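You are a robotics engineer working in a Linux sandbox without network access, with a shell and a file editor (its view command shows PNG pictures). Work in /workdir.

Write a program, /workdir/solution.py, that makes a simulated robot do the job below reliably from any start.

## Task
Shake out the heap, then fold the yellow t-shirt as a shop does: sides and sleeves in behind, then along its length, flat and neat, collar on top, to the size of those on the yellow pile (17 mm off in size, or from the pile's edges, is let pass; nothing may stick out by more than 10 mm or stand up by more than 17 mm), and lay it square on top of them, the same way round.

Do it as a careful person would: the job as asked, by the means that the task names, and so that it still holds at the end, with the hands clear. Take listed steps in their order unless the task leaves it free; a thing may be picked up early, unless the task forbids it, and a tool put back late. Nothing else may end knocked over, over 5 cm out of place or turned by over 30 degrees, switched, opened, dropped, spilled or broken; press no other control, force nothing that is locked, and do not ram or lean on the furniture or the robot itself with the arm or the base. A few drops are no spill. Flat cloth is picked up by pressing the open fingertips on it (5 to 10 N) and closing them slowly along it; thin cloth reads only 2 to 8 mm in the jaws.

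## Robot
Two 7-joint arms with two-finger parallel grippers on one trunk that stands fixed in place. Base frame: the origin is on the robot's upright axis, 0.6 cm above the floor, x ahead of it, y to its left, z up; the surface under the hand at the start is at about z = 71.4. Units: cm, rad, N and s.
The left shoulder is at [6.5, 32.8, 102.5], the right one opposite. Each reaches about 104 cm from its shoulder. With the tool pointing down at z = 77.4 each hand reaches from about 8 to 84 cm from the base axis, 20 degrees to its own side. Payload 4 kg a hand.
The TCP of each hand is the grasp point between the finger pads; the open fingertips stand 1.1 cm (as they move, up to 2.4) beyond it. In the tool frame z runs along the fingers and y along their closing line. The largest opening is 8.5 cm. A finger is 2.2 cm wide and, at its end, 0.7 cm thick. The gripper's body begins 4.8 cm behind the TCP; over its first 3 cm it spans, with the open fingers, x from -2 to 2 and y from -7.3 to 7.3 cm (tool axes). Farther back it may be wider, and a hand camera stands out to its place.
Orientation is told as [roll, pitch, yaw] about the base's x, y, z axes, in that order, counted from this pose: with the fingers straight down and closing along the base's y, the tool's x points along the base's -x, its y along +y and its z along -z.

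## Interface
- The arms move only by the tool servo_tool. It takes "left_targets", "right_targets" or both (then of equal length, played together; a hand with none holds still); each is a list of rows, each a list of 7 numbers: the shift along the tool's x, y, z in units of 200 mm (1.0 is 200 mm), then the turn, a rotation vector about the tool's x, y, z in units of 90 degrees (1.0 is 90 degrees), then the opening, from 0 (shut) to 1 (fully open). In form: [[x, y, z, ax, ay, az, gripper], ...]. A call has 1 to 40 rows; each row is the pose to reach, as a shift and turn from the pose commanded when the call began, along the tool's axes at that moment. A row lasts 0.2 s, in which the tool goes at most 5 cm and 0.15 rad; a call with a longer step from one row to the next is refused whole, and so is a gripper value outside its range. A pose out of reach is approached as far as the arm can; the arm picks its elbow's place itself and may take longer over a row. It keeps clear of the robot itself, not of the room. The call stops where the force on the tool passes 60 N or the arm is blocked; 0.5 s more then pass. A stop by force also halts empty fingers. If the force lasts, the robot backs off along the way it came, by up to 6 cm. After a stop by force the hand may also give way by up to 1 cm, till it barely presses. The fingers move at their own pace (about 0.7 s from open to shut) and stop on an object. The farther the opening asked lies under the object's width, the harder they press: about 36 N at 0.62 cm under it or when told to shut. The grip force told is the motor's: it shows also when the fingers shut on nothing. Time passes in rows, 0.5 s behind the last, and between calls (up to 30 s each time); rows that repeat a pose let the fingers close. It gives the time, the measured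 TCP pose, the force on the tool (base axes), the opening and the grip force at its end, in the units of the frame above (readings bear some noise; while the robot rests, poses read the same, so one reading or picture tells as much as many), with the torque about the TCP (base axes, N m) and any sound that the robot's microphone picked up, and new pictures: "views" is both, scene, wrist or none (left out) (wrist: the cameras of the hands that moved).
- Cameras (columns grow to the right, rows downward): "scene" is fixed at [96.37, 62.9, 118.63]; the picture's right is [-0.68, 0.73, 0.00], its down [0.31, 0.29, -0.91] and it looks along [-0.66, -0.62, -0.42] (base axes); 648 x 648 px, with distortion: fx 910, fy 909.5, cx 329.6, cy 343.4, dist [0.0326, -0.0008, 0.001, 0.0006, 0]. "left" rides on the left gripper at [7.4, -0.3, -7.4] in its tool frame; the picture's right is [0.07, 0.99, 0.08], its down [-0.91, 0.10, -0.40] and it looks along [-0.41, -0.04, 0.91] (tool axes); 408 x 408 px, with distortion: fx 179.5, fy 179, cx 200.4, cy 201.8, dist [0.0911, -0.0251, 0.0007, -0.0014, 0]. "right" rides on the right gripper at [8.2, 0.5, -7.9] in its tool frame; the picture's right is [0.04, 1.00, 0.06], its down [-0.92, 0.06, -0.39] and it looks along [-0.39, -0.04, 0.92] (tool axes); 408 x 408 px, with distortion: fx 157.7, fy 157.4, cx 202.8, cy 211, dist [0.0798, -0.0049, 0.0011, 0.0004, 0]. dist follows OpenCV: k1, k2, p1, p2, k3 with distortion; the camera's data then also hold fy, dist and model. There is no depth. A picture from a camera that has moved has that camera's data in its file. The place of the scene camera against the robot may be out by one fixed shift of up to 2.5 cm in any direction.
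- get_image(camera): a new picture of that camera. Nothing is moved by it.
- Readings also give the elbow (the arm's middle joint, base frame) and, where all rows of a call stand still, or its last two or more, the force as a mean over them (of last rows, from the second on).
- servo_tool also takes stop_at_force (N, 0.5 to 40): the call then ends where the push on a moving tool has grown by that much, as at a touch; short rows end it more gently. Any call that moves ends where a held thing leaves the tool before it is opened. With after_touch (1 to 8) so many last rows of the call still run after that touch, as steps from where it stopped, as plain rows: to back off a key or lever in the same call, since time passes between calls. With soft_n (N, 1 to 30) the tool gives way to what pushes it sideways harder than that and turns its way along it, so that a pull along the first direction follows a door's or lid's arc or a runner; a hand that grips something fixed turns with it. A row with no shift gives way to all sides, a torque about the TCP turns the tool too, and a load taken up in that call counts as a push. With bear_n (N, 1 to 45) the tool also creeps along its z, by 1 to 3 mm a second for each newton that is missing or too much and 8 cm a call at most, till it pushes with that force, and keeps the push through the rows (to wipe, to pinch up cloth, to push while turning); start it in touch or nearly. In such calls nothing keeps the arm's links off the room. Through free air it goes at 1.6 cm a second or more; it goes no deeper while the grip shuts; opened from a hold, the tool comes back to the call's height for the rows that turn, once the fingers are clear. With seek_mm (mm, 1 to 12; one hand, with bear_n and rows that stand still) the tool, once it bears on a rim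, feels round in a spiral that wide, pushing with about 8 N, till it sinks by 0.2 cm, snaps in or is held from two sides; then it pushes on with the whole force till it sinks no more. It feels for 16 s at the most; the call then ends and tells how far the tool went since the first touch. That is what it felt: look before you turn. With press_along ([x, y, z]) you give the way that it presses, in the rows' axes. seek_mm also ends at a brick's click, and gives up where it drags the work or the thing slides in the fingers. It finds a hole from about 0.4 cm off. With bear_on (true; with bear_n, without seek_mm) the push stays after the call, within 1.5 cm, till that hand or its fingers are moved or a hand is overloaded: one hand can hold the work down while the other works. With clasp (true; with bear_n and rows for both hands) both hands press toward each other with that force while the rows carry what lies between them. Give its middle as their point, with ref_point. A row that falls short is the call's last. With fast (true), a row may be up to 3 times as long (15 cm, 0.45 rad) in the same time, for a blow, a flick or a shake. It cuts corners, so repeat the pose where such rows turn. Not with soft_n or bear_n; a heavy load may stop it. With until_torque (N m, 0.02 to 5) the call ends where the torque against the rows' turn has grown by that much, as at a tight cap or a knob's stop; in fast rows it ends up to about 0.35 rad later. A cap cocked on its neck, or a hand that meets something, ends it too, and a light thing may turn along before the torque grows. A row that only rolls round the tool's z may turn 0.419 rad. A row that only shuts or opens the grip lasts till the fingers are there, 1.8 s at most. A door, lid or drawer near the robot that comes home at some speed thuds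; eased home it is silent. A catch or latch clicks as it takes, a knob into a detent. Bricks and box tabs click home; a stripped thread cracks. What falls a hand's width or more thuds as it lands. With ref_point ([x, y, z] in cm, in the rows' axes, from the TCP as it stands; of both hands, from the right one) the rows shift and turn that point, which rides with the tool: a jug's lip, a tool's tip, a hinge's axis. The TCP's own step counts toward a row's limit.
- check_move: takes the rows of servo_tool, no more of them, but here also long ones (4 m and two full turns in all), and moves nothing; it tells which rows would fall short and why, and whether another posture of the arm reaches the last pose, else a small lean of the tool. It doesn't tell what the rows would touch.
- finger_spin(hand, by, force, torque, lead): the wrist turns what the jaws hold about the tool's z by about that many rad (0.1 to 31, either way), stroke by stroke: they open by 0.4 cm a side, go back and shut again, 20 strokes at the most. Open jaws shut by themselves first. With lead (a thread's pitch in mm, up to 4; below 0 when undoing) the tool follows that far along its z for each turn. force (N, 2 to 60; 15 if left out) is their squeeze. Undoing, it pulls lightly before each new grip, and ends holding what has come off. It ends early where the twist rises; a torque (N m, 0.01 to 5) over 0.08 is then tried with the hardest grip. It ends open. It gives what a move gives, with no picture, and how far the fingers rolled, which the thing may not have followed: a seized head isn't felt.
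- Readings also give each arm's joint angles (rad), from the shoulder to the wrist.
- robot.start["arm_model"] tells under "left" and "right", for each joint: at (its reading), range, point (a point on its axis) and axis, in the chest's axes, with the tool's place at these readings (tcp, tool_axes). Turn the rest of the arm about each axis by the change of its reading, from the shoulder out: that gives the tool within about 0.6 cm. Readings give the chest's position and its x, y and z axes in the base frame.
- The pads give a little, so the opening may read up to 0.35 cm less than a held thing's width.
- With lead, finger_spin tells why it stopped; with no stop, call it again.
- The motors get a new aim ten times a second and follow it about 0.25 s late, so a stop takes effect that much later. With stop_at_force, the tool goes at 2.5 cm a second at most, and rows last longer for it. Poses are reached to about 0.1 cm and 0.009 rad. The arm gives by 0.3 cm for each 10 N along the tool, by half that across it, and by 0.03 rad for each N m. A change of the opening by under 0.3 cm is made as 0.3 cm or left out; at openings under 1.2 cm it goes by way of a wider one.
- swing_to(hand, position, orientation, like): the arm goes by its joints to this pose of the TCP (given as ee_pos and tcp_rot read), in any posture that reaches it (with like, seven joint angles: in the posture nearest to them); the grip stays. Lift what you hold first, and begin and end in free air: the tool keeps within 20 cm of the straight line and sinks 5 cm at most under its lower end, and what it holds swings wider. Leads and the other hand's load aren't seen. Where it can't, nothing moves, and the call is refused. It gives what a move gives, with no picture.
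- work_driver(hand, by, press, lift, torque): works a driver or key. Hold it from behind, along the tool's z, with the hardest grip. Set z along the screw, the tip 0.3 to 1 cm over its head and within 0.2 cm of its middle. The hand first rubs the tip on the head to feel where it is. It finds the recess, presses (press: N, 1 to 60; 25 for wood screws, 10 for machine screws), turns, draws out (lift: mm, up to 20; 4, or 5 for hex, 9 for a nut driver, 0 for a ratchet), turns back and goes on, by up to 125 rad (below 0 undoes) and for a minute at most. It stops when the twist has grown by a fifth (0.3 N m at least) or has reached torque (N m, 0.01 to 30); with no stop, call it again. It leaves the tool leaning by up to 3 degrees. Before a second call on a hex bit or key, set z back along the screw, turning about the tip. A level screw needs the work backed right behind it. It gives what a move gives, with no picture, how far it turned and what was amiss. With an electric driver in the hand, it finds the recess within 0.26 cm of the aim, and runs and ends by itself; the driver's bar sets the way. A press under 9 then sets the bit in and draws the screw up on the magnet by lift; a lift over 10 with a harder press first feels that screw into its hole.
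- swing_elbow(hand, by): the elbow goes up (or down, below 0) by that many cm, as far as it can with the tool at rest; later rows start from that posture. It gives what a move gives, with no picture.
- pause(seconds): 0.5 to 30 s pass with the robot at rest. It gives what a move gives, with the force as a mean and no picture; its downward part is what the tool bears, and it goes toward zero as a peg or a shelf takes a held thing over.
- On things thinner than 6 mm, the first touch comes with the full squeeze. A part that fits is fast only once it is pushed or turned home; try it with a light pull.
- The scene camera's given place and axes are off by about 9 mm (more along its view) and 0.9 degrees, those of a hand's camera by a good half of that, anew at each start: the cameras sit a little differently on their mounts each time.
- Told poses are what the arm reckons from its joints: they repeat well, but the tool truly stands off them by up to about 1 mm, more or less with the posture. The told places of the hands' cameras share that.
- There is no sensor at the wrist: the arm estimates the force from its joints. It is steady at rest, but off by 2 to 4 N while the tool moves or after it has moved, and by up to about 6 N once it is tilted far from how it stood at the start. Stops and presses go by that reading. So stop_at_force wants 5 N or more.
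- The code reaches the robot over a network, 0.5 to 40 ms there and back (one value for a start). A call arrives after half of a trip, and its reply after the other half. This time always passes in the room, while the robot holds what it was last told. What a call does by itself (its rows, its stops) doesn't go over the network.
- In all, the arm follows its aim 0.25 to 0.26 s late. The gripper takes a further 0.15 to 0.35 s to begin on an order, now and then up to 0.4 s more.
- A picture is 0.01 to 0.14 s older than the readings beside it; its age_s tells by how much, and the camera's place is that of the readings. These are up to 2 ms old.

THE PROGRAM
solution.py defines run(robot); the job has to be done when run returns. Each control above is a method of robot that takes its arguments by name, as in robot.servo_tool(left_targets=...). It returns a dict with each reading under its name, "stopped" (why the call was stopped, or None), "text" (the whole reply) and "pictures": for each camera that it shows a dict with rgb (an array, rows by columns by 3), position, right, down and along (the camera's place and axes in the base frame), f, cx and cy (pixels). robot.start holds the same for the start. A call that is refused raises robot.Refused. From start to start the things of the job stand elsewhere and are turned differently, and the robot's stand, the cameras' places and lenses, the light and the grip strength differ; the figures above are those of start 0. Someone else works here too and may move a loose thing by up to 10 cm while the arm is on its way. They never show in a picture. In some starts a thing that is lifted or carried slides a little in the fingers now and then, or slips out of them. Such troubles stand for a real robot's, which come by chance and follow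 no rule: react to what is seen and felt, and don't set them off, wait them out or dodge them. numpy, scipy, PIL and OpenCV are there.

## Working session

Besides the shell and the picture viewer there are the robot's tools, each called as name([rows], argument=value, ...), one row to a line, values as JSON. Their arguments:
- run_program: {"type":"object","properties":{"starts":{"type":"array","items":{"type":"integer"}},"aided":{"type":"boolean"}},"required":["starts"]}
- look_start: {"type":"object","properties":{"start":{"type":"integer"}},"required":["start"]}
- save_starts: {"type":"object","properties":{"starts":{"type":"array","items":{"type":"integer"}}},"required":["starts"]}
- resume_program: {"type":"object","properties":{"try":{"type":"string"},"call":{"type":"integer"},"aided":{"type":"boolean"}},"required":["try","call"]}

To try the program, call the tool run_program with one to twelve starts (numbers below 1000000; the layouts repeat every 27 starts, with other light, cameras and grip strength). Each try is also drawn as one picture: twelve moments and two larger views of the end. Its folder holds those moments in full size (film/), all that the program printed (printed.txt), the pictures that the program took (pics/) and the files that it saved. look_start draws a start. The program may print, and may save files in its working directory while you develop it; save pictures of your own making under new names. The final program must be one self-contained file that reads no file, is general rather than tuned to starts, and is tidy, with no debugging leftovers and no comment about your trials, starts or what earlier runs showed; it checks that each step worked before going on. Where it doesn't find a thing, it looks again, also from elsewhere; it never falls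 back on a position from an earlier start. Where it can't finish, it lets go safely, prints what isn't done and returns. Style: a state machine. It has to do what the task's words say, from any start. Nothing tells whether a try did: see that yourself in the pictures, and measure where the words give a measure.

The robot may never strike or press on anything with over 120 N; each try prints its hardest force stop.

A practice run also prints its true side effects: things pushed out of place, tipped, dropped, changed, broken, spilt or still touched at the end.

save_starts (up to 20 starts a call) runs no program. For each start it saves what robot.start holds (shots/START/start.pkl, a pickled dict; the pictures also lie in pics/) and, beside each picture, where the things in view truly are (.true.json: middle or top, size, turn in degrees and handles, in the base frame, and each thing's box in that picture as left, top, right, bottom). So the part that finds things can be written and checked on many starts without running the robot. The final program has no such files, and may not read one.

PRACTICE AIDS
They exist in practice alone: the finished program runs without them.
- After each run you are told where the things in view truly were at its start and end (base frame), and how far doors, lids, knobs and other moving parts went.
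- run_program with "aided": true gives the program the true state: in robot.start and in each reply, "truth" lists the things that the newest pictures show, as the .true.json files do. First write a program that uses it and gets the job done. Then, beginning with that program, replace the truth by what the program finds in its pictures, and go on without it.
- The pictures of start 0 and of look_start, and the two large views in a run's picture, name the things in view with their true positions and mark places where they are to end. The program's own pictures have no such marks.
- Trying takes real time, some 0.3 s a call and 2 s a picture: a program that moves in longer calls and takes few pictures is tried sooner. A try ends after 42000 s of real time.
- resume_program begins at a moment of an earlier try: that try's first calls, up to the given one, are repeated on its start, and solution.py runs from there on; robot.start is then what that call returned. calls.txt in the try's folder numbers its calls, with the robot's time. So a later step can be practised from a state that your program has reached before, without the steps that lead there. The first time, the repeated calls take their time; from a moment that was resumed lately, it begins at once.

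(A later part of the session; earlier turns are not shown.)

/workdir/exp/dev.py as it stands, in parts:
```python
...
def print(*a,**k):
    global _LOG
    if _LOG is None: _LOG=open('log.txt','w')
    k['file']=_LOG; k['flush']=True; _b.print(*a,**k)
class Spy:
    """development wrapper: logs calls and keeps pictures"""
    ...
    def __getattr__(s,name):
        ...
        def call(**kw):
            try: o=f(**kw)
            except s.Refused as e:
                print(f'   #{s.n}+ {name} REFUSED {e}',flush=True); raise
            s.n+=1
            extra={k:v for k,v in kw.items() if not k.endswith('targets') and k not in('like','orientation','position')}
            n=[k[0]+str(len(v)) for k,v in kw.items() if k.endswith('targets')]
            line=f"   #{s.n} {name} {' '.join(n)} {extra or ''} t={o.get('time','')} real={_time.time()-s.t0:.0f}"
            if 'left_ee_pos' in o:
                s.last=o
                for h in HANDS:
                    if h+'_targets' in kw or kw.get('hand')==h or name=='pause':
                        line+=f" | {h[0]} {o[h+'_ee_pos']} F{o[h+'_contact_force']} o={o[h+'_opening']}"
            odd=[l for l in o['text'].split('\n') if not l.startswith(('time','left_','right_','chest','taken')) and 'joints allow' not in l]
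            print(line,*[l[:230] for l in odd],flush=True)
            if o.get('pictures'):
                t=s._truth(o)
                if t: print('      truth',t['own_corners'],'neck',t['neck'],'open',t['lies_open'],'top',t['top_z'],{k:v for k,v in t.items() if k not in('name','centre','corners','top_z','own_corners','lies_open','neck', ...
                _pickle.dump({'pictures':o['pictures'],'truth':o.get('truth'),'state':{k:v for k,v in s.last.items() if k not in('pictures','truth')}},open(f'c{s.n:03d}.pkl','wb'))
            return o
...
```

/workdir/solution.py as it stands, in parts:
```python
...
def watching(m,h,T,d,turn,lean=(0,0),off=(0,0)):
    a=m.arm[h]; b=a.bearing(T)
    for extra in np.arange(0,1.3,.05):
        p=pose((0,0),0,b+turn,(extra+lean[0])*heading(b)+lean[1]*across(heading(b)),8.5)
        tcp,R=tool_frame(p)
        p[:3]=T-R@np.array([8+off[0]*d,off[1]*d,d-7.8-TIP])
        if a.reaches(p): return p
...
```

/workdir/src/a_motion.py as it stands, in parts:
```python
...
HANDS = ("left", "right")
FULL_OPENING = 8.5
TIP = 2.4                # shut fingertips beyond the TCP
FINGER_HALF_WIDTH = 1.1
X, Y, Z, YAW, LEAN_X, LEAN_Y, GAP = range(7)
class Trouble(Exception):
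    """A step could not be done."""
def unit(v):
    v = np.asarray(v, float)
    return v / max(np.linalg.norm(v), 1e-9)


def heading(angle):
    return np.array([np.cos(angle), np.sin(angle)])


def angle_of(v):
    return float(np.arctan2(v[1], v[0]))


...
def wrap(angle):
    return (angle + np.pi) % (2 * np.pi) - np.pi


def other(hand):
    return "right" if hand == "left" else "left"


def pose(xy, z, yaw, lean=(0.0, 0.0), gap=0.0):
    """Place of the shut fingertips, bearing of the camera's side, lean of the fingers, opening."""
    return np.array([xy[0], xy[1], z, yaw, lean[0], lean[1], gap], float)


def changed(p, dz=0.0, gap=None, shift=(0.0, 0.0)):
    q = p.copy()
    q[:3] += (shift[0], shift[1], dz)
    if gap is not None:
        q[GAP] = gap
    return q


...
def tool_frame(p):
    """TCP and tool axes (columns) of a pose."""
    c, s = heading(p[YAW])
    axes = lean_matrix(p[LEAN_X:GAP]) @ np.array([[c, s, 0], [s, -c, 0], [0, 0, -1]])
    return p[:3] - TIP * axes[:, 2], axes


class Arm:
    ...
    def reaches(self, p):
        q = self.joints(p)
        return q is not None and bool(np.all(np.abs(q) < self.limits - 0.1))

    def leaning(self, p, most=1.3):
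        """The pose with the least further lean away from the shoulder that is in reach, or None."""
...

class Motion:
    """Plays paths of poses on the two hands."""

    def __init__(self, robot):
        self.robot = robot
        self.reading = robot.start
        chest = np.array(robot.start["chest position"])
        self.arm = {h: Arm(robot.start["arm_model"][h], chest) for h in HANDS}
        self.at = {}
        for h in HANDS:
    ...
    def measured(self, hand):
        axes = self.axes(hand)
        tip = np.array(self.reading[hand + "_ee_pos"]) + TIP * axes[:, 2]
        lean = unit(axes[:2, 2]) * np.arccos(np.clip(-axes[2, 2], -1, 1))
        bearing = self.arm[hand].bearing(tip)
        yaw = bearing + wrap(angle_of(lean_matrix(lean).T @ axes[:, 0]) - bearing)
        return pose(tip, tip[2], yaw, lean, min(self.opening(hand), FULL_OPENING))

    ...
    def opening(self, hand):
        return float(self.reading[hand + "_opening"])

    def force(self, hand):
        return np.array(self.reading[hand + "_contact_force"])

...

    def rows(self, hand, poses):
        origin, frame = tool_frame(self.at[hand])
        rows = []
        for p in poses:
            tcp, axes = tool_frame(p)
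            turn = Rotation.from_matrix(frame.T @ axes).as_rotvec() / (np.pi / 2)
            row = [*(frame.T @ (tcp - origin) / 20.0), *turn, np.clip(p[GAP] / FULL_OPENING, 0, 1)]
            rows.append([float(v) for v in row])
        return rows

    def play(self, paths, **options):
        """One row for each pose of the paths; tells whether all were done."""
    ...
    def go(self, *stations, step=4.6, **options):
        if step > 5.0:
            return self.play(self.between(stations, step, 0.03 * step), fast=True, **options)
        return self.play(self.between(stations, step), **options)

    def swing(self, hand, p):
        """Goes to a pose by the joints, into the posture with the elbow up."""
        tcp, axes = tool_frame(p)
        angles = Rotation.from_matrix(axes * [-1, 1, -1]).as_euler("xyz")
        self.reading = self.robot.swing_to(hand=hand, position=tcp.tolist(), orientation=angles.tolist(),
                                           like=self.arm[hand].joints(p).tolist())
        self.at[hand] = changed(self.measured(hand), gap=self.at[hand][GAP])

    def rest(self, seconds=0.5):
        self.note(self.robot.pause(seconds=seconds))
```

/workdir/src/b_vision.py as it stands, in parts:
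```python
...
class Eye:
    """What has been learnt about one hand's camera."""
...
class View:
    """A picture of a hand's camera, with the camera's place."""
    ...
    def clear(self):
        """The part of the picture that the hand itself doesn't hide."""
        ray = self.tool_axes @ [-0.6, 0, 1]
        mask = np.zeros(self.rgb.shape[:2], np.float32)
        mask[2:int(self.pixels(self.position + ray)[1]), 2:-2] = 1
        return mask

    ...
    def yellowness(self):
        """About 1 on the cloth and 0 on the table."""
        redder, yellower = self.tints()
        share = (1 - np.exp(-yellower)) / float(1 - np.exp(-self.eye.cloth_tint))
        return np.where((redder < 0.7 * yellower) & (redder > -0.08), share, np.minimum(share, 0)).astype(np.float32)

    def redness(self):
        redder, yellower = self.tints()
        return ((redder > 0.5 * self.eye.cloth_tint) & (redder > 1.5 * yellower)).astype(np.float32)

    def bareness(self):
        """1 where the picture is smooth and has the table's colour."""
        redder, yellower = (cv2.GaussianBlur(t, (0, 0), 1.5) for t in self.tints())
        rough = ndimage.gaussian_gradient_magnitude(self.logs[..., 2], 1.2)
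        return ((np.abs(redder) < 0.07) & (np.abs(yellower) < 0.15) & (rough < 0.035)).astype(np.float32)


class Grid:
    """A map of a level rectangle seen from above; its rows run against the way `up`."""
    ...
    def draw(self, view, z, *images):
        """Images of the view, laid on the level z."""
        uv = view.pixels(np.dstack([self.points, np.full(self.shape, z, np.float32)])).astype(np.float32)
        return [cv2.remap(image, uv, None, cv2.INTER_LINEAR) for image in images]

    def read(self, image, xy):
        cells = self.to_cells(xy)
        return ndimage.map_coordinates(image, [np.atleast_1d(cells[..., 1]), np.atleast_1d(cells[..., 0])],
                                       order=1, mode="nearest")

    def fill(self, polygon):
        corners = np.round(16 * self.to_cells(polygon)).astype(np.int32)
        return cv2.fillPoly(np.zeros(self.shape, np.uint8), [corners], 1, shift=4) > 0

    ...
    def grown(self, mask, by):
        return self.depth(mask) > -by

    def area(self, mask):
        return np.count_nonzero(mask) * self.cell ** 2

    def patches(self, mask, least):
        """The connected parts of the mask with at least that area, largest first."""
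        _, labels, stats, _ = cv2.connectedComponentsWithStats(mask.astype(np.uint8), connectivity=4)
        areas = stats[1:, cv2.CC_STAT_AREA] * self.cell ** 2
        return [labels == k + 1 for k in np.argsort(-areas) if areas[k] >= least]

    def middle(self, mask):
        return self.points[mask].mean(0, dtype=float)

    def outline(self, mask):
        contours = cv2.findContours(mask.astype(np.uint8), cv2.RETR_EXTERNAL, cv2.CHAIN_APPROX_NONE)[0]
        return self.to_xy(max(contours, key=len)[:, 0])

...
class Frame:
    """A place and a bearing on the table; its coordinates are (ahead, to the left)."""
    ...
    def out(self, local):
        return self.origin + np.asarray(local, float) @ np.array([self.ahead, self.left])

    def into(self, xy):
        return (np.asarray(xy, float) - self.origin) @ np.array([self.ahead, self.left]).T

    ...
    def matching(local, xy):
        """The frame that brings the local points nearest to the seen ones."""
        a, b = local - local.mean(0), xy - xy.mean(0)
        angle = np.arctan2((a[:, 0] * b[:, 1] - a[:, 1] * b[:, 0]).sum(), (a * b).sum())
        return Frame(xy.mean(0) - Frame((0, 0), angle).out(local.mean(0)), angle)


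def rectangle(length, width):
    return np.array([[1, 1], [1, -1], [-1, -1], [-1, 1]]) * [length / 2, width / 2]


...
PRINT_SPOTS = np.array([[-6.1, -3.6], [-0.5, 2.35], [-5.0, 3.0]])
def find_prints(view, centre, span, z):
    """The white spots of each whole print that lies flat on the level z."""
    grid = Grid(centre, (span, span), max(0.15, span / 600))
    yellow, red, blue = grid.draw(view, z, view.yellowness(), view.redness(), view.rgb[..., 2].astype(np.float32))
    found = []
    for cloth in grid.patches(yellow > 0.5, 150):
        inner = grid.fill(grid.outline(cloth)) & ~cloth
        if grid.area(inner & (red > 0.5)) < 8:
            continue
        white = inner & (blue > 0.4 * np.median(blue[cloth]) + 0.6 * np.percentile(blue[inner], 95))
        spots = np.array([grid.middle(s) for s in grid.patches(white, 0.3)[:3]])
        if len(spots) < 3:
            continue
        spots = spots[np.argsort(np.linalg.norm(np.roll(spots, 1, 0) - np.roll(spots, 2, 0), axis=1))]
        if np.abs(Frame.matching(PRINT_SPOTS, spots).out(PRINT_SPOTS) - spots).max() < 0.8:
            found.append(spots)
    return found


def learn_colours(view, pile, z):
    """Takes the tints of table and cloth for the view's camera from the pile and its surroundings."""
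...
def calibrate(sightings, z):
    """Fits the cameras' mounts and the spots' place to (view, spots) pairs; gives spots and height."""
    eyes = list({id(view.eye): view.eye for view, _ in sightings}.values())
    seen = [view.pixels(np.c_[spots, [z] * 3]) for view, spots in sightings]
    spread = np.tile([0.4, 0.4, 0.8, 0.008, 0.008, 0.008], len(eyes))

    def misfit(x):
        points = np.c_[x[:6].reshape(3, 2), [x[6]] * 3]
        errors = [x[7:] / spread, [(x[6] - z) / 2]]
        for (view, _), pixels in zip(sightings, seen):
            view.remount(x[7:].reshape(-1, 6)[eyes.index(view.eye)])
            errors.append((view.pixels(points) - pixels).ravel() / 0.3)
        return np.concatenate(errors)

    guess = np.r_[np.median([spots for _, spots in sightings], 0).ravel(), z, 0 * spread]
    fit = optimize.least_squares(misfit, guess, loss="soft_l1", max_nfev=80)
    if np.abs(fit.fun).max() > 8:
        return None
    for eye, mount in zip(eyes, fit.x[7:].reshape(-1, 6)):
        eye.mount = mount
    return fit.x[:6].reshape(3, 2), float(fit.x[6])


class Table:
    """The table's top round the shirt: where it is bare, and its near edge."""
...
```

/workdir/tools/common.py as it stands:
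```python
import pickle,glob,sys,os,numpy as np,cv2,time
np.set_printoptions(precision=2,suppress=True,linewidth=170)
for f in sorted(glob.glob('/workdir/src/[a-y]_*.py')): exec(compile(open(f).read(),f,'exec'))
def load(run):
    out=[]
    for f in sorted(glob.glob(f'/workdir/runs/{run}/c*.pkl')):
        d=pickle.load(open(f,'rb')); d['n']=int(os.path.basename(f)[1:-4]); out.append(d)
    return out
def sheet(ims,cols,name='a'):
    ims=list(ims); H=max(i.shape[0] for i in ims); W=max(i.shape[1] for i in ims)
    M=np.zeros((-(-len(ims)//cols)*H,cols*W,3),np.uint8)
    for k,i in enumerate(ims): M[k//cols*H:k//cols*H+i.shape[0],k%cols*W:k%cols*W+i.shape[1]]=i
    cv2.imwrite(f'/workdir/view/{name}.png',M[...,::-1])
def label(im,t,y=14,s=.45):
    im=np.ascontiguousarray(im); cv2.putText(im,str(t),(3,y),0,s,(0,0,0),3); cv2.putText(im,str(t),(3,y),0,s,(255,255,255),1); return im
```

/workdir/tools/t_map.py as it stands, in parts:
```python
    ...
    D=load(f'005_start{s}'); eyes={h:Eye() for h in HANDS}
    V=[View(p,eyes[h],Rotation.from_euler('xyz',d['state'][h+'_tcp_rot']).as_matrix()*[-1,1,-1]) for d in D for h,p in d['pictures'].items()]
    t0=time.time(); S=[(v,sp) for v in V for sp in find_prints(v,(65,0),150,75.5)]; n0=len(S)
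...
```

View /workdir/view/a.png

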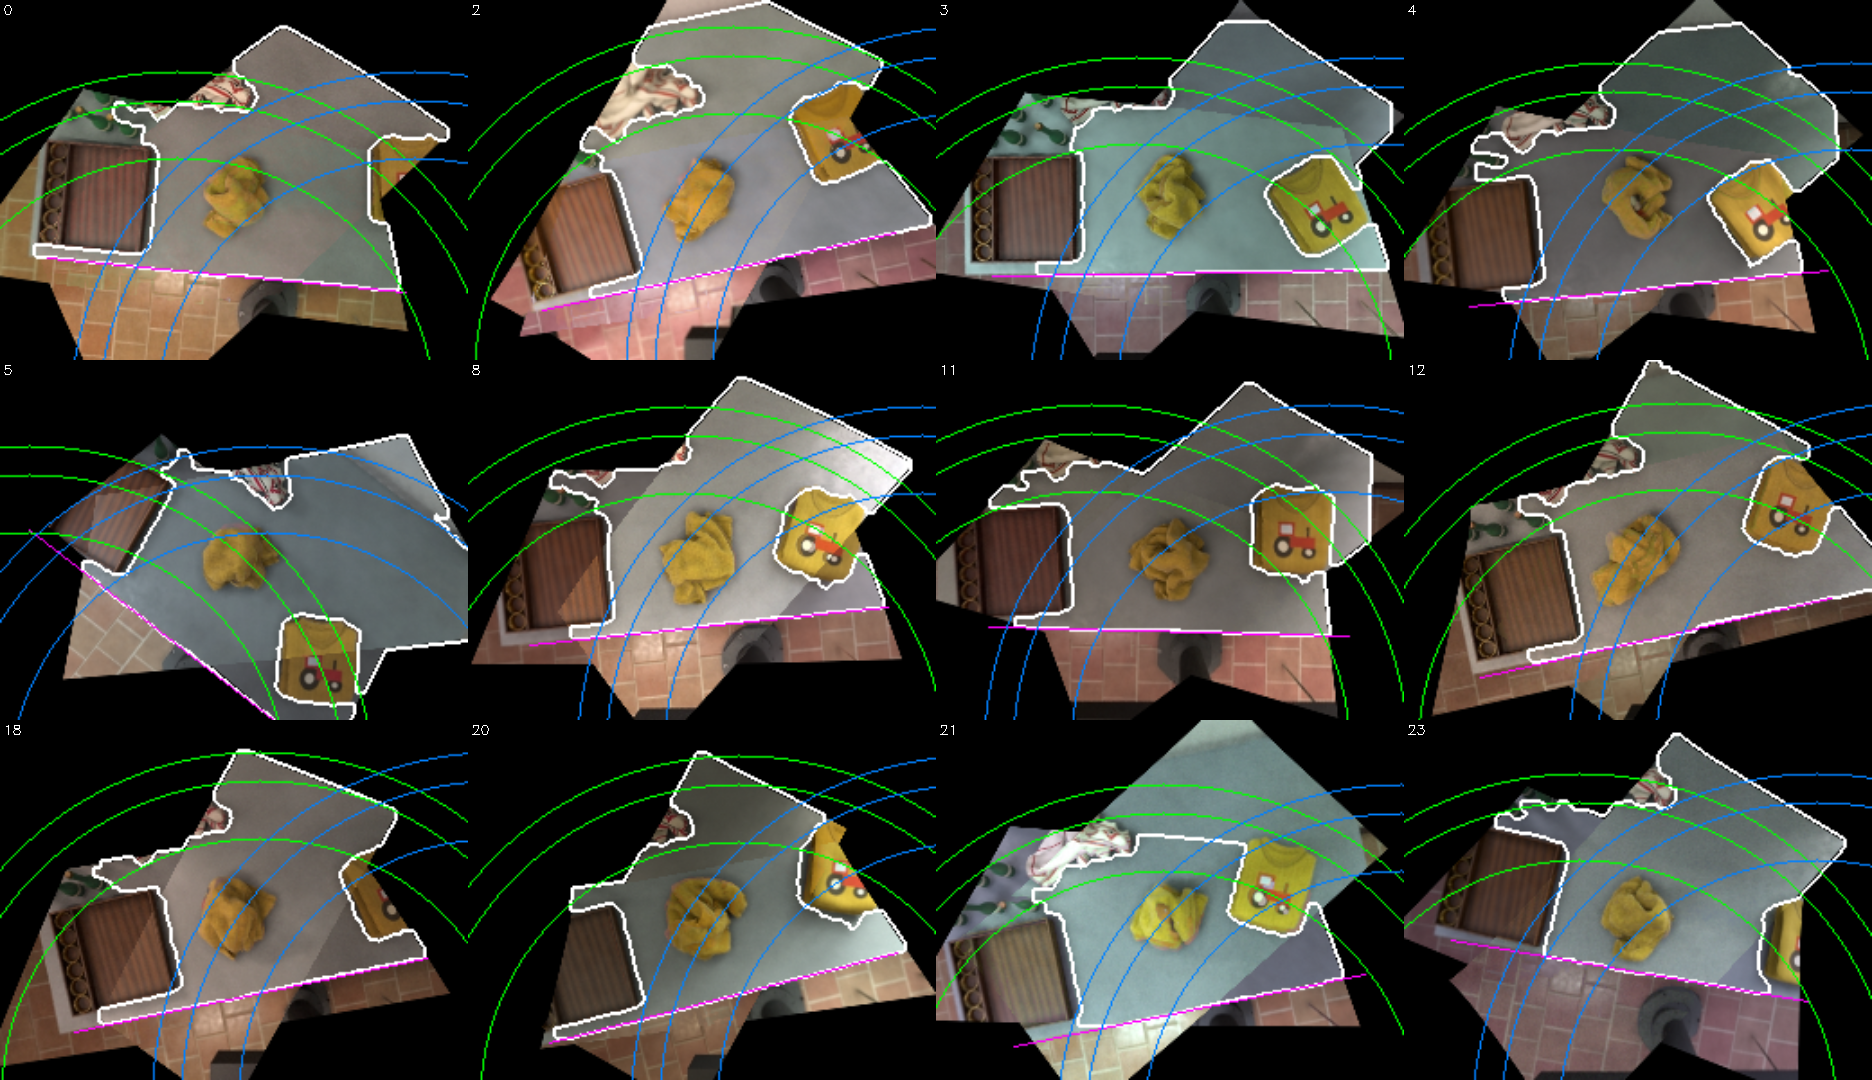

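```bash
cd /workdir; python3 - <<'E'
s=open('src/b_vision.py').read()
s=s.replace("(redder > 1.5 * yellower)","(redder > 0.8 * yellower)").replace("(redder > -0.08), share","(redder > -0.12), share")
s=s.replace("if grid.area(inner & (red > 0.5)) < 8:","if grid.area(inner) < 25 or grid.area(inner & (red > 0.5)) < 3:")
open('src/b_vision.py','w').write(s)
s=open('src/a_motion.py').read()
s=s.replace('''class Motion:
''','''    def watching(self, target, distance, turn=0.0, aside=(0.0, 0.0)):
        """A pose whose camera has the target at that distance, clear of the fingers; or None."""
        bearing = self.bearing(target)
        offset = CAMERA + [aside[0] * distance, aside[1] * distance, distance - TIP]
        for lean in np.arange(0.0, 1.3, 0.05):
            p = pose((0, 0), 0, bearing + turn, lean * heading(bearing), FULL_OPENING)
            p[:3] = target - tool_frame(p)[1] @ offset
            if self.reaches(p):
                return p
        return None

    def balls(self, p):
        """Middles and radii of balls that cover the hand and the forearm."""
        tcp, axes = tool_frame(p)
        finger, knuckle = 0.6 + p[GAP] / 2, 3.6 + p[GAP] / 4
        local = np.array([[0, finger, 0, 1.8], [0, -finger, 0, 1.8], [0, knuckle, -6, 2.4], [0, -knuckle, -6, 2.4],
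                          [*CAMERA, 3.0], [6, 0, -16, 4.5], [-4, 0, -10, 3.5]]
                         + [[0, 0, z, 5.0] for z in (-11, -16, -21, -26, -31)])
        wrist = tcp - self.hand * axes[:, 2]
        span = np.linalg.norm(wrist - self.shoulder)
        along = (wrist - self.shoulder) / span
        foot = (self.upper ** 2 - self.fore ** 2 + span ** 2) / (2 * span)
        rise = np.sqrt(max(self.upper ** 2 - foot ** 2, 0))
        elbow = self.shoulder + foot * along + rise * unit(np.array([0, 0, 1]) - along[2] * along)
        shares = np.linspace(0.2, 1, 5)
        return (np.r_[tcp + local[:, :3] @ axes.T, wrist + np.outer(shares, elbow - wrist)],
                np.r_[local[:, 3], 5 + 0.3 * rise * shares])


class Motion:
''').replace("        return None\n\n\n    def watching","        return None\n\n    def watching")
s=s.replace('''    def rows(self''','''    def clearance(self, poses):
        """The least distance between the two arms at these poses."""
        (a, ra), (b, rb) = (self.arm[h].balls(poses.get(h, self.at[h])) for h in HANDS)
        return float((np.linalg.norm(a[:, None] - b, axis=2) - ra[:, None] - rb).min())

    def rows(self''')
open('src/a_motion.py','w').write(s)
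E
cat > src/m_bench.py <<'E'


# ---------------------------------------------------------------- working at the table

PILE_HEIGHT = 3.7        # of the top shirt's print over the table, until both are measured
SIDE = {"left": 1.0, "right": -1.0}


class Bench(Motion):
    """The robot at its table: what it has found there, and its basic acts."""

    def __init__(self, robot):
        super().__init__(robot)
        self.eye = {h: Eye() for h in HANDS}
        self.z = 71.8
        self.pile_z = self.z + PILE_HEIGHT
        self.pile = self.table = None
        self.centre = None

    # -- looking

    def picture(self, hand):
        return View(self.robot.get_image(camera=hand)["pictures"][hand], self.eye[hand], self.axes(hand))

    def parked(self, hand, busy):
        """Where a hand waits while the other works at the given place."""
        arm = self.arm[hand]
        bearing = SIDE[hand] * np.clip(SIDE[hand] * arm.bearing(busy) + 0.95, -0.2, 1.15)
        return pose(arm.shoulder[:2] + 42 * heading(bearing), self.z + 32, bearing, gap=self.at[hand][GAP])

    def travel(self, goals):
        """Takes empty hands to their goals, well over the things on the table."""
        safe = self.z + 16
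        low = {h: self.raised(h, self.at[h], safe) for h in goals if self.at[h][Z] < safe - 1}
        over = {h: self.raised(h, p, max(p[Z], safe)) for h, p in goals.items()}
        stations = ([low] if low else []) + self.in_turn({**self.at, **low}, over)
        if not self.go(*stations, step=9):
            for h, p in over.items():
                if np.abs(self.at[h] - p)[:GAP].max() > 0.5:
                    self.swing(h, p)

    def in_turn(self, start, goals):
        """Stations to the goals: both hands at once, or one after the other where that leaves more room."""
        def room(stations):
            least, now = 6.0, start
            for station in stations:
                goal = {**now, **station}
                for t in (0.25, 0.5, 0.75, 1.0):
                    least = min(least, self.clearance({h: now[h] + t * (goal[h] - now[h]) for h in HANDS}))
                now = goal
            return least

        singly = [{h: p} for h, p in goals.items()]
        return max([[goals], singly, singly[::-1]], key=room)

    def raised(self, hand, p, z):
        q = changed(p, z - p[Z])
        leant = self.arm[hand].leaning(q)
        return q if leant is None else leant

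    def watch(self, hand, xy, z, distance, turn=0.0, aside=(0.0, 0.0), park=True):
        """A picture of a place from above, or None where the hand can't get there."""
        p = self.arm[hand].watching(np.r_[xy, z], distance, turn, aside)
        if p is None or p[Z] < self.z + 13:
            return None
        goals = {hand: p, other(hand): self.parked(other(hand), xy)} if park else {hand: p}
        if self.clearance(goals) < 3:
            return None
        self.travel(goals)
        self.rest()
        return self.picture(hand)

    def nearer_hand(self, xy):
        return min(HANDS, key=lambda h: np.linalg.norm(self.arm[h].shoulder[:2] - xy))

    def look_round(self):
        """Finds the pile and the heap roughly."""
        for h in sorted(HANDS, key=lambda h: -SIDE[h] * self.at[h][Y]):
            self.swing(h, pose((42, 36 * SIDE[h]), self.z + 36, 0.0, gap=FULL_OPENING))
        views = []
        for hand, xy in (("left", (60, 20)), ("right", (60, -20)), ("right", (60, 10)), ("left", (60, -10)),
                         ("right", (48, -52)), ("left", (48, 52))):
            views.append(self.watch(hand, np.array(xy, float), self.z, 52))
            if views[-1] is None:
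                views.pop()
                continue
            for spots in find_prints(views[-1], xy, 100, self.pile_z):
                self.pile = self.pile or Frame.matching(PRINT_SPOTS, spots)
            if self.pile and len(views) > 1:
                for view in views:
                    learn_colours(view, self.pile, self.pile_z)
                self.centre = find_heap(views, self.pile, self.z)
                if self.centre is not None:
                    return
        raise Trouble("the heap and the pile weren't both found")

    def calibrate_cameras(self):
        """Looks at the pile's print from all sides, which fixes the cameras' mounts and the pile's place."""
        sightings = []
        for farther in (0, 5, -3):
            for hand in HANDS:
                for distance, turn, aside in ((30, 0, (0, 0)), (34, 1.2, (0, 0.3)), (42, 2.4, (0.1, -0.2)),
                                              (34, -1.2, (0, -0.3)), (29, -2.4, (0, 0))):
                    view = self.watch(hand, self.pile.origin, self.pile_z, distance + farther, turn, aside)
                    for spots in find_prints(view, self.pile.origin, 60, self.pile_z) if view else []:
                        self.pile = Frame.matching(PRINT_SPOTS, spots)
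                        learn_colours(view, self.pile, self.pile_z)
                        sightings = [s for s in sightings if np.abs(s[1] - spots).max() < 4] + [(view, spots)]
            fit = calibrate(sightings, self.pile_z) if len(sightings) >= 6 else None
            if fit:
                self.pile, self.pile_z = Frame.matching(PRINT_SPOTS, fit[0]), fit[1]
                self.z = self.pile_z - PILE_HEIGHT
                return
            sightings = sightings[-3:]
        raise Trouble("the pile couldn't be measured")

    def map_table(self):
        views = [self.watch(h, self.centre + 4 * unit(self.centre), self.z, 54) for h in HANDS[::-1]]
        views = [v for v in views if v]
        heap = find_heap(views, self.pile, self.z)
        if heap is None:
            raise Trouble("the heap wasn't found again")
        self.table = table = Table(views, heap, self.z)
        grid = table.grid
        reach = np.max([np.linalg.norm(grid.points - self.arm[h].shoulder[:2], axis=2) for h in HANDS], 0)
        merit = np.minimum(table.room, 23) - 0.1 * reach
        self.centre = grid.points.reshape(-1, 2)[np.argmax(merit)].astype(float)
        return heap

    def touch_table(self, heap):
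        """Feels the table's height beside the heap."""
        grid = self.table.grid
        room = np.minimum(self.table.room, np.linalg.norm(grid.points - heap, axis=2) - 13)
        merit = np.minimum(room, 9) - 0.05 * np.linalg.norm(grid.points - 0.7 * self.centre, axis=2)
        xy = grid.points.reshape(-1, 2)[np.argmax(merit)].astype(float)
        hand = self.nearer_hand(xy)
        p = self.raised(hand, pose(xy, 0, self.arm[hand].bearing(xy), gap=1.5), self.z + 1.0)
        self.travel({hand: p, other(hand): self.parked(other(hand), xy)})
        self.go({hand: changed(p, 2)}, {hand: p, "step": 0.7})
        self.play({hand: [p] * 10}, bear_n=9)
        felt = self.measured(hand)[Z] - self.tip_lift(p)
        print("felt", felt, self.z, self.force(hand))
        if abs(felt - self.z) < 0.9:
            self.z = felt
        self.go({hand: changed(p, 6)})

    # -- handling cloth

    @staticmethod
    def tip_lift(p):
        """How high a pose lies over a surface when its fingertips just touch it."""
        lean = np.linalg.norm(p[LEAN_X:GAP])
        drawn_in = 5.69 - np.sqrt(5.715 ** 2 - (p[GAP] / 2 - 0.55) ** 2)
        return FINGER_HALF_WIDTH * np.sin(lean) - drawn_in * np.cos(lean)

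    def pinch_poses(self, hand, xy, closing, gap=4.0, strict=1.0, z=None):
        """(cost, pose) of the ways to set both fingertips down round xy, closing about along `closing`."""
        arm, found = self.arm[hand], []
        bearing = arm.bearing(xy)
        for off in np.radians([0, 15, -15, 30, -30, 45, -45, 60, -60, 75, -75, 90]):
            for side in (1, -1):
                turn = wrap(angle_of(closing) + side * np.pi / 2 + off - bearing)
                way = heading(bearing + turn) * np.sign(np.cos(turn))
                for lean in np.arange(0.0, 0.91, 0.1) if abs(turn) < 2.5 else []:
                    p = pose(xy, self.z if z is None else z, bearing + turn, lean * way, gap)
                    p[Z] += self.tip_lift(p)
                    if arm.reaches(p) and arm.reaches(changed(p, 3)):
                        found.append((strict * off ** 2 + lean ** 2 + 0.04 * turn ** 2, p))
                        break
        return sorted(found, key=lambda f: f[0])

    def pinch_pair(self, ways):
        """The cheapest poses, one of each hand's ways, that keep the arms apart: (cost, poses) or None."""
        pairs = sorted(((a + b, {"left": p, "right": q}) for a, p in ways["left"][:8] for b, q in ways["right"][:8]),
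                       key=lambda f: f[0])
        return next((pair for pair in pairs if self.clearance(pair[1]) > 2), None)

    def pinch(self, poses, press=7):
        """Presses the open fingertips on the cloth and shuts them along it; tells whether all hold cloth."""
        self.travel(poses)
        self.go({h: changed(p, 3) for h, p in poses.items()},
                {"step": 1.0, **{h: changed(p, 1.0) for h, p in poses.items()}})
        self.play({h: [changed(p, 0.8)] * 4 for h, p in poses.items()}, bear_n=press)
        paths = {}
        for h in poses:
            down = self.at[h]
            steps = [changed(down, gap=down[GAP] * share) for share in (0.7, 0.4, 0.0)]
            paths[h] = [changed(p, self.tip_lift(p) - self.tip_lift(down)) for p in steps]
        self.play(paths)
        return self.holds(*poses)

    def holds(self, *hands):
        return all(self.opening(h) > 0.06 for h in hands)

    def let_go(self, *hands, gap=4.5):
        self.play({h: [changed(self.at[h], gap=gap)] for h in hands})

    def carrying(self, hand, xy, z, yaw=None):
        """A pose in reach that holds cloth at that place."""
        arm = self.arm[hand]
        bearing = arm.bearing(xy)
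        turn = 0.0 if yaw is None else np.clip(yaw - bearing, -2.5, 2.5)
        p = arm.leaning(pose(xy, z, bearing + turn), 1.6)
        if p is None:
            raise Trouble("a place is out of reach")
        return p

    def shake(self, *hands, by=9.0, times=2):
        self.play({h: [changed(self.at[h], dz) for dz in (-by, 0) * times + (0,)] for h in hands}, fast=True)
E
cat >> src/b_vision.py <<'E'


def find_heap(views, pile, z):
    """The middle of the largest yellow patch that lies on bare table and isn't the pile, or None."""
    grid = Grid((60, 0), (110, 190), 0.5)
    best = (0, None)
    for view in views:
        yellow, bare = grid.draw(view, z + 3, view.yellowness() * view.clear(), view.bareness())
        yellow[grid.fill(pile.out(rectangle(27, 23)))] = 0
        for patch in grid.patches(yellow > 0.7, 80):
            ring = grid.grown(patch, 6) & ~grid.grown(patch, 3)
            if bare[ring].mean() > 0.35:
                best = max(best, (grid.area(patch), grid.middle(patch)), key=lambda b: b[0])
    return best[1]
E
cat > exp/e4.py <<'E'

def cloth(b,v,G):
    y,=G.draw(v,b.z+.6,v.yellowness()*v.clear())
    side=np.concatenate([b.pile.out(rectangle(24.5,20.5))]*2); zz=np.r_[[b.z]*4,[b.pile_z]*4]
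    sh=v.position[:2]+(side-v.position[:2])*((v.position[2]-b.z-.6)/(v.position[2]-zz))[:,None]
    y[G.fill(cv2.convexHull(sh.astype('f4'))[:,0])]=0
    p=G.patches(y>.55,30)[0]
    return G.outline(p)
def look(b,h=None,xy=None,park=True,d=48):
    xy=b.centre if xy is None else xy
    v=b.watch(h or b.nearer_hand(xy),xy,b.z,d,park=park,aside=(-.1,0))
    return cloth(b,v,Grid(b.centre,(80,80),.25))
def inset(ol,i,d=1.6):
    near=ol[np.linalg.norm(ol-ol[i],axis=1)<5]; u=unit(near.mean(0)-ol[i]); return ol[i]+d*u,u
def tail(b,h):
    E=b.table.edge; c=E.into(b.centre); s=SIDE[h]
    P=lambda u,z,v=c[0]-2: b.carrying(h,E.out((v,c[1]+s*u)),b.z+z)
    b.go({h:b.raised(h,b.at[h],b.z+22)},{h:P(-12,58)},step=9)
    b.shake(h)
    b.go({h:P(-14,50)},{h:P(23,17)},step=6)
def run(robot):
    rb=Spy(robot); b=Bench(rb)
    b.look_round(); b.calibrate_cameras(); heap=b.map_table(); b.touch_table(heap)
    E=b.table.edge; c=E.into(b.centre)
    print('centre',b.centre,c,'z',b.z,'pile',b.pile.origin,np.degrees(b.pile.angle),b.pile_z)
    _pickle.dump(dict(z=b.z,pile_z=b.pile_z,pile=vars(b.pile),centre=b.centre,eye={h:vars(e) for h,e in b.eye.items()},edge=vars(E),heap=heap,top=b.table.top,room=b.table.room),open('survey.pkl','wb'))
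    ol=look(b); h=b.nearer_hand(heap)
    xy,u=inset(ol,np.argmax(np.linalg.norm(ol-ol.mean(0),axis=1)))
    print('PINCH',b.pinch({h:b.pinch_poses(h,xy,u,strict=.3)[0][1]}))
    for it in range(2):
        tail(b,h); o=other(h)
        ol=look(b,o,E.out((c[0]-2,c[1]+SIDE[o]*8)),park=False,d=38)
        i=np.argmax(np.linalg.norm(ol-b.at[h][:2],axis=1)*(SIDE[o]*(ol-b.at[h][:2])@E.left>0)); xy,u=inset(ol,i)
        print('TAIL',ol[i],np.linalg.norm(np.array(rb.truth['own_corners'])[:,:2]-ol[i],axis=1))
        w=[p for _,p in b.pinch_poses(o,xy,u,strict=.3) if b.clearance({o:p})>2]
        print('PINCH',b.pinch({o:w[0]}))
        if it==0:
            b.let_go(h); b.go({h:b.parked(h,b.centre),o:b.raised(o,b.at[o],b.z+20)},step=9); h=o
    for it in range(4):
        d=b.at['left'][:3]-b.at['right'][:3]; w=np.linalg.norm(d); turn=wrap(angle_of(E.left)-angle_of(d)); yaw={h:b.at[h][YAW]+turn for h in HANDS}
        mid=(b.at['left'][:2]+b.at['right'][:2])/2
        S=lambda v,z,w:{h:b.carrying(h,E.out((v,c[1]+SIDE[h]*w/2)),b.z+z,yaw[h]) for h in HANDS}
        st=[{h:b.raised(h,b.at[h],b.z+20) for h in HANDS}]
        for t in(.33,.66):
            st.append({h:b.carrying(h,mid+t*(E.out((6,c[1]))-mid)+SIDE[h]*(w/2-1)*heading(angle_of(d)+t*turn),b.z+20+28*t,b.at[h][YAW]+t*turn) for h in HANDS})
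        w-=2
        b.go(*st,S(6,48,w),step=8)
        b.shake(*HANDS)
        T=lambda:(b.force('right')-b.force('left'))@E.left/2
        t0=T(); log=[(round(w,1),round(t0,1))]
        while w<52 and b.holds(*HANDS):
            w+=2; b.go(S(6,48,w)); log.append((round(w,1),round(T(),1),b.opening('left'),b.opening('right')))
            if T()>5: break
        print('STRETCH',' '.join(str(tuple(map(float,l))) for l in log))
        w-=2
        b.go(S(6,48,w)); b.shake(*HANDS)
        end=33 if w>44 else 42
        b.go(S(-6,44,w),S(-3,12,w),S(end-4,6,w),S(end,1.5,w),step=4.6,views='scene')
        b.let_go(*HANDS)
        ol=look(b); print('LAID',it,rb.truth)
        if it==3: break
        C=np.array(rb.truth['own_corners'])[:,:2]; D=np.linalg.norm(C[:,None]-ol,axis=2); I=D.argmin(1); print('exposed',D.min(1))
        best=None
        for (i,j),pref in (((2,3),0 if it%2 else .5),((0,1),.3),((1,2),1.5),((0,3),1.5),((0,2),4),((1,3),4)):
            for a,e in((i,j),(j,i)):
                pts={'left':inset(ol,I[a]),'right':inset(ol,I[e])}
                tn=abs(wrap(angle_of(E.left)-angle_of(pts['left'][0]-pts['right'][0])))
                if tn>2.1: continue
                pr=b.pinch_pair({h:b.pinch_poses(h,*pts[h],strict=.5) for h in HANDS})
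                if pr is None: continue
                cost=pref+.5*pr[0]+sum(max(0,x-1) for x in D.min(1)[[a,e]])
                if best is None or cost<best[0]: best=(cost,pr[1],(a,e))
        print('PAIR',best)
        print('PINCH',b.pinch(best[1]))
E
cat > mk.sh <<'E'
#!/bin/bash
cd /workdir; cat src/[a-y]_*.py exp/dev.py exp/$1.py > solution.py; python3 -c "compile(open('solution.py').read(),'s','exec')"; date
E
chmod +x mk.sh; python3 tools/t_map.py | cut -c1-12 | tr '\n' ';'; ./mk.sh e4
```

```text
0 12 12 [(ar;2 14 14 [(ar;3 14 14 [(ar;4 12 12 [(ar;5 15 15 [(ar;8 17 17 [(ar;11 14 13 [(a;12 12 12 [(a;18 11 11 [(a;20 10 9 [(ar;21 15 15 [(a;23 16 17 [(a;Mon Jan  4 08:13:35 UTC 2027
```

run_program(starts=[0,3,5,8,12,22], aided=true)

```text
start 0: the program crashed; ended at 15 s after 2 calls; force stops 0; side effects: none; picture: runs/006_start0/film.png
truly, at the start (base frame, cm): yellow t-shirt middle [66.7, 17.1, 74.7], its own corners (two of the hem, then the upper outer ends) [[68.9, 20.1, 71.5], [69.6, 15.3, 71.6], [66.9, 10.8, 71.5], [59.6, 23.9, 71.5]], the middle of its top edge [66.5, 12.3, 74.8], 19% lying open; folded yellow t-shirt middle [71.9, -29.6, 74.5], turned -91.0 degrees; folded yellow t-shirt middle [72.0, -29.0, 72.4], turned -94.0 degrees
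truly, at the end (base frame, cm): yellow t-shirt middle [66.7, 17.1, 74.7], its own corners (two of the hem, then the upper outer ends) [[68.9, 20.1, 71.5], [69.6, 15.3, 71.6], [66.9, 10.8, 71.5], [59.6, 23.9, 71.5]], the middle of its top edge [66.5, 12.3, 74.8], 19% lying open
Traceback (most recent call last):
  File "solution.py", line 796, in run
    b.look_round(); b.calibrate_cameras(); heap=b.map_table(); b.touch_table(heap)
    ~~~~~~~~~~~~^^
  File "solution.py", line 602, in look_round
    views.append(self.watch(hand, np.array(xy, float), self.z, 52))
                 ~~~~~~~~~~^^^^^^^^^^^^^^^^^^^^^^^^^^^^^^^^^^^^^^^
  File "solution.py", line 582, in watch
    p = self.arm[hand].watching(np.r_[xy, z], distance, turn, aside)
  File "solution.py", line 118, in watching
    offset = CAMERA + [aside[0] * distance, aside[1] * distance, distance - TIP]
             ^^^^^^
NameError: name 'CAMERA' is not defined

start 3: the program crashed; ended at 16 s after 2 calls; force stops 0; side effects: none; picture: runs/006_start3/film.png
truly, at the start (base frame, cm): yellow t-shirt middle [62.3, 23.3, 75.6], its own corners (two of the hem, then the upper outer ends) [[64.6, 28.0, 72.8], [65.9, 23.0, 72.9], [63.0, 16.7, 72.7], [55.6, 27.5, 72.7]], the middle of its top edge [62.1, 17.9, 75.4], 19% lying open; welcome tray middle [59.4, 63.2, 73.8], turned -89.0 degrees; folded yellow t-shirt middle [61.0, -15.4, 75.8], turned -59.0 degrees; brandy flask middle [78.7, 53.4, 77.5], turned -83.0 degrees; folded yellow t-shirt middle [60.6, -15.6, 73.6], turned -62.0 degrees
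truly, at the end (base frame, cm): yellow t-shirt middle [62.3, 23.3, 75.6], its own corners (two of the hem, then the upper outer ends) [[64.6, 28.0, 72.8], [65.9, 23.0, 72.9], [63.0, 16.7, 72.7], [55.6, 27.5, 72.7]], the middle of its top edge [62.1, 17.9, 75.4], 19% lying open; folded yellow t-shirt middle [61.0, -15.4, 75.8], turned -59.0 degrees
Traceback (most recent call last):
  File "solution.py", line 796, in run
    b.look_round(); b.calibrate_cameras(); heap=b.map_table(); b.touch_table(heap)
    ~~~~~~~~~~~~^^
  File "solution.py", line 602, in look_round
    views.append(self.watch(hand, np.array(xy, float), self.z, 52))
                 ~~~~~~~~~~^^^^^^^^^^^^^^^^^^^^^^^^^^^^^^^^^^^^^^^
  File "solution.py", line 582, in watch
    p = self.arm[hand].watching(np.r_[xy, z], distance, turn, aside)
  File "solution.py", line 118, in watching
    offset = CAMERA + [aside[0] * distance, aside[1] * distance, distance - TIP]
             ^^^^^^
NameError: name 'CAMERA' is not defined

start 5: the program crashed; ended at 15 s after 2 calls; force stops 0; side effects: none; picture: runs/006_start5/film.png
truly, at the start (base frame, cm): yellow t-shirt middle [70.7, -23.9, 75.7], its own corners (two of the hem, then the upper outer ends) [[65.6, -23.6, 72.7], [70.1, -21.1, 75.4], [71.0, -34.3, 72.7], [66.8, -17.8, 72.7]], the middle of its top edge [77.7, -30.6, 73.1], 18% lying open; folded yellow t-shirt middle [43.8, -45.8, 75.7], turned -95.0 degrees; folded yellow t-shirt middle [43.4, -45.6, 73.6], turned -98.0 degrees
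truly, at the end (base frame, cm): yellow t-shirt middle [70.7, -23.9, 75.7], its own corners (two of the hem, then the upper outer ends) [[65.6, -23.6, 72.7], [70.1, -21.1, 75.4], [71.0, -34.3, 72.7], [66.8, -17.8, 72.7]], the middle of its top edge [77.7, -30.6, 73.1], 18% lying open; folded yellow t-shirt middle [43.8, -45.8, 75.7], turned -95.0 degrees; folded yellow t-shirt middle [43.4, -45.6, 73.6], turned -98.0 degrees
Traceback (most recent call last):
  File "solution.py", line 796, in run
    b.look_round(); b.calibrate_cameras(); heap=b.map_table(); b.touch_table(heap)
    ~~~~~~~~~~~~^^
  File "solution.py", line 602, in look_round
    views.append(self.watch(hand, np.array(xy, float), self.z, 52))
                 ~~~~~~~~~~^^^^^^^^^^^^^^^^^^^^^^^^^^^^^^^^^^^^^^^
  File "solution.py", line 582, in watch
    p = self.arm[hand].watching(np.r_[xy, z], distance, turn, aside)
  File "solution.py", line 118, in watching
    offset = CAMERA + [aside[0] * distance, aside[1] * distance, distance - TIP]
             ^^^^^^
NameError: name 'CAMERA' is not defined

start 8: the program crashed; ended at 15 s after 2 calls; force stops 0; side effects: none; picture: runs/006_start8/film.png
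truly, at the start (base frame, cm): yellow t-shirt middle [59.7, 27.9, 73.4], its own corners (two of the hem, then the upper outer ends) [[58.2, 37.4, 71.4], [60.9, 33.4, 72.8], [48.8, 34.3, 72.9], [69.1, 21.1, 71.3]], the middle of its top edge [53.9, 35.4, 71.3], 25% lying open; welcome tray middle [55.3, 67.8, 72.4], turned -84.0 degrees; brandy flask middle [75.2, 59.6, 76.1], turned -86.0 degrees; folded yellow t-shirt middle [66.6, -4.4, 74.3], turned -108.0 degrees
truly, at the end (base frame, cm): yellow t-shirt middle [59.7, 27.9, 73.4], its own corners (two of the hem, then the upper outer ends) [[58.2, 37.4, 71.4], [60.9, 33.4, 72.8], [48.8, 34.3, 72.9], [69.1, 21.1, 71.3]], the middle of its top edge [53.9, 35.4, 71.3], 25% lying open
Traceback (most recent call last):
  File "solution.py", line 796, in run
    b.look_round(); b.calibrate_cameras(); heap=b.map_table(); b.touch_table(heap)
    ~~~~~~~~~~~~^^
  File "solution.py", line 602, in look_round
    views.append(self.watch(hand, np.array(xy, float), self.z, 52))
                 ~~~~~~~~~~^^^^^^^^^^^^^^^^^^^^^^^^^^^^^^^^^^^^^^^
  File "solution.py", line 582, in watch
    p = self.arm[hand].watching(np.r_[xy, z], distance, turn, aside)
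  File "solution.py", line 118, in watching
    offset = CAMERA + [aside[0] * distance, aside[1] * distance, distance - TIP]
             ^^^^^^
NameError: name 'CAMERA' is not defined

start 12: the program crashed; ended at 15 s after 2 calls; force stops 0; side effects: none; picture: runs/006_start12/film.png
truly, at the start (base frame, cm): yellow t-shirt middle [58.4, 43.4, 74.6], its own corners (two of the hem, then the upper outer ends) [[54.9, 47.9, 72.3], [54.7, 51.7, 72.3], [63.3, 50.0, 75.4], [63.1, 47.0, 72.2]], the middle of its top edge [61.0, 39.9, 77.7], 22% lying open; welcome tray middle [47.6, 75.7, 73.3], turned -78.0 degrees; brandy flask middle [68.4, 70.6, 77.0], turned -46.0 degrees; brandy flask middle [66.1, 81.3, 77.0], turned -78.0 degrees
truly, at the end (base frame, cm): yellow t-shirt middle [58.4, 43.4, 74.6], its own corners (two of the hem, then the upper outer ends) [[54.9, 47.9, 72.3], [54.7, 51.7, 72.3], [63.3, 50.0, 75.4], [63.1, 47.0, 72.2]], the middle of its top edge [61.0, 39.9, 77.7], 22% lying open
Traceback (most recent call last):
  File "solution.py", line 796, in run
    b.look_round(); b.calibrate_cameras(); heap=b.map_table(); b.touch_table(heap)
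    ~~~~~~~~~~~~^^
  File "solution.py", line 602, in look_round
    views.append(self.watch(hand, np.array(xy, float), self.z, 52))
                 ~~~~~~~~~~^^^^^^^^^^^^^^^^^^^^^^^^^^^^^^^^^^^^^^^
  File "solution.py", line 582, in watch
    p = self.arm[hand].watching(np.r_[xy, z], distance, turn, aside)
  File "solution.py", line 118, in watching
    offset = CAMERA + [aside[0] * distance, aside[1] * distance, distance - TIP]
             ^^^^^^
NameError: name 'CAMERA' is not defined

start 22: the program crashed; ended at 15 s after 2 calls; force stops 0; side effects: none; picture: runs/006_start22/film.png
truly, at the start (base frame, cm): yellow t-shirt middle [54.9, 18.4, 74.2], its own corners (two of the hem, then the upper outer ends) [[69.0, 19.1, 71.6], [56.6, 18.3, 71.6], [51.1, 17.8, 71.5], [55.9, 12.0, 71.5]], the middle of its top edge [48.0, 12.6, 71.8], 25% lying open; welcome tray middle [54.3, 59.1, 72.6], turned -90.0 degrees; brandy flask middle [77.5, 54.0, 76.3], turned -70.0 degrees; brandy flask middle [76.6, 62.6, 76.3], turned -107.0 degrees; folded yellow t-shirt middle [57.9, -18.8, 74.6], turned -84.0 degrees; folded yellow t-shirt middle [57.9, -18.1, 72.4], turned -86.0 degrees; brandy flask middle [72.9, 74.0, 76.3], turned -138.0 degrees; brandy flask middle [83.5, 62.5, 76.3], turned -89.0 degrees; brandy flask middle [86.0, 56.7, 76.3], turned -85.0 degrees; embroidered towel middle [89.1, 34.3, 73.9], its own corners [[83.5, 36.6, 71.5], [89.3, 24.2, 71.5], [97.7, 28.6, 71.5], [79.2, 46.7, 71.7]], 20% lying open
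truly, at the end (base frame, cm): yellow t-shirt middle [54.9, 18.4, 74.2], its own corners (two of the hem, then the upper outer ends) [[69.0, 19.1, 71.6], [56.6, 18.3, 71.6], [51.1, 17.8, 71.5], [55.9, 12.0, 71.5]], the middle of its top edge [48.0, 12.6, 71.8], 25% lying open; folded yellow t-shirt middle [57.9, -18.8, 74.6], turned -84.0 degrees; folded yellow t-shirt middle [57.9, -18.1, 72.4], turned -86.0 degrees
Traceback (most recent call last):
  File "solution.py", line 796, in run
    b.look_round(); b.calibrate_cameras(); heap=b.map_table(); b.touch_table(heap)
    ~~~~~~~~~~~~^^
  File "solution.py", line 602, in look_round
    views.append(self.watch(hand, np.array(xy, float), self.z, 52))
                 ~~~~~~~~~~^^^^^^^^^^^^^^^^^^^^^^^^^^^^^^^^^^^^^^^
  File "solution.py", line 582, in watch
    p = self.arm[hand].watching(np.r_[xy, z], distance, turn, aside)
  File "solution.py", line 118, in watching
    offset = CAMERA + [aside[0] * distance, aside[1] * distance, distance - TIP]
             ^^^^^^
NameError: name 'CAMERA' is not defined
```

```bash
cd /workdir; for f in runs/006*/log.txt; do echo $f; grep -E -e '^(felt|centre|TAIL|STRETCH|exposed|PINCH F)' -e 'reach|REFUSED|stopped' $f | cut -c1-330; grep ^LAID $f | grep -o "lies_open': [0-9.]*" | tr '\n' ' '; grep ^PAIR $f | grep -o '([0-3], [0-3])' | tr '\n' ' '; grep real= $f | tail -1 | cut -c1-70; done
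```

```text
runs/006_start0/log.txt
   #2 swing_to  {'hand': 'right'} t=15.3 real=10 | r [42.0, -35.92, 11
runs/006_start12/log.txt
   #2 swing_to  {'hand': 'right'} t=14.8 real=11 | r [41.99, -36.02, 1
runs/006_start22/log.txt
   #2 swing_to  {'hand': 'right'} t=15.4 real=11 | r [42.02, -36.01, 1
runs/006_start3/log.txt
   #2 swing_to  {'hand': 'right'} t=15.9 real=11 | r [41.97, -35.96, 1
runs/006_start5/log.txt
   #2 swing_to  {'hand': 'left'} t=15.3 real=10 | l [42.02, 36.01, 110
runs/006_start8/log.txt
   #2 swing_to  {'hand': 'right'} t=15.4 real=11 | r [42.02, -35.98, 1
```

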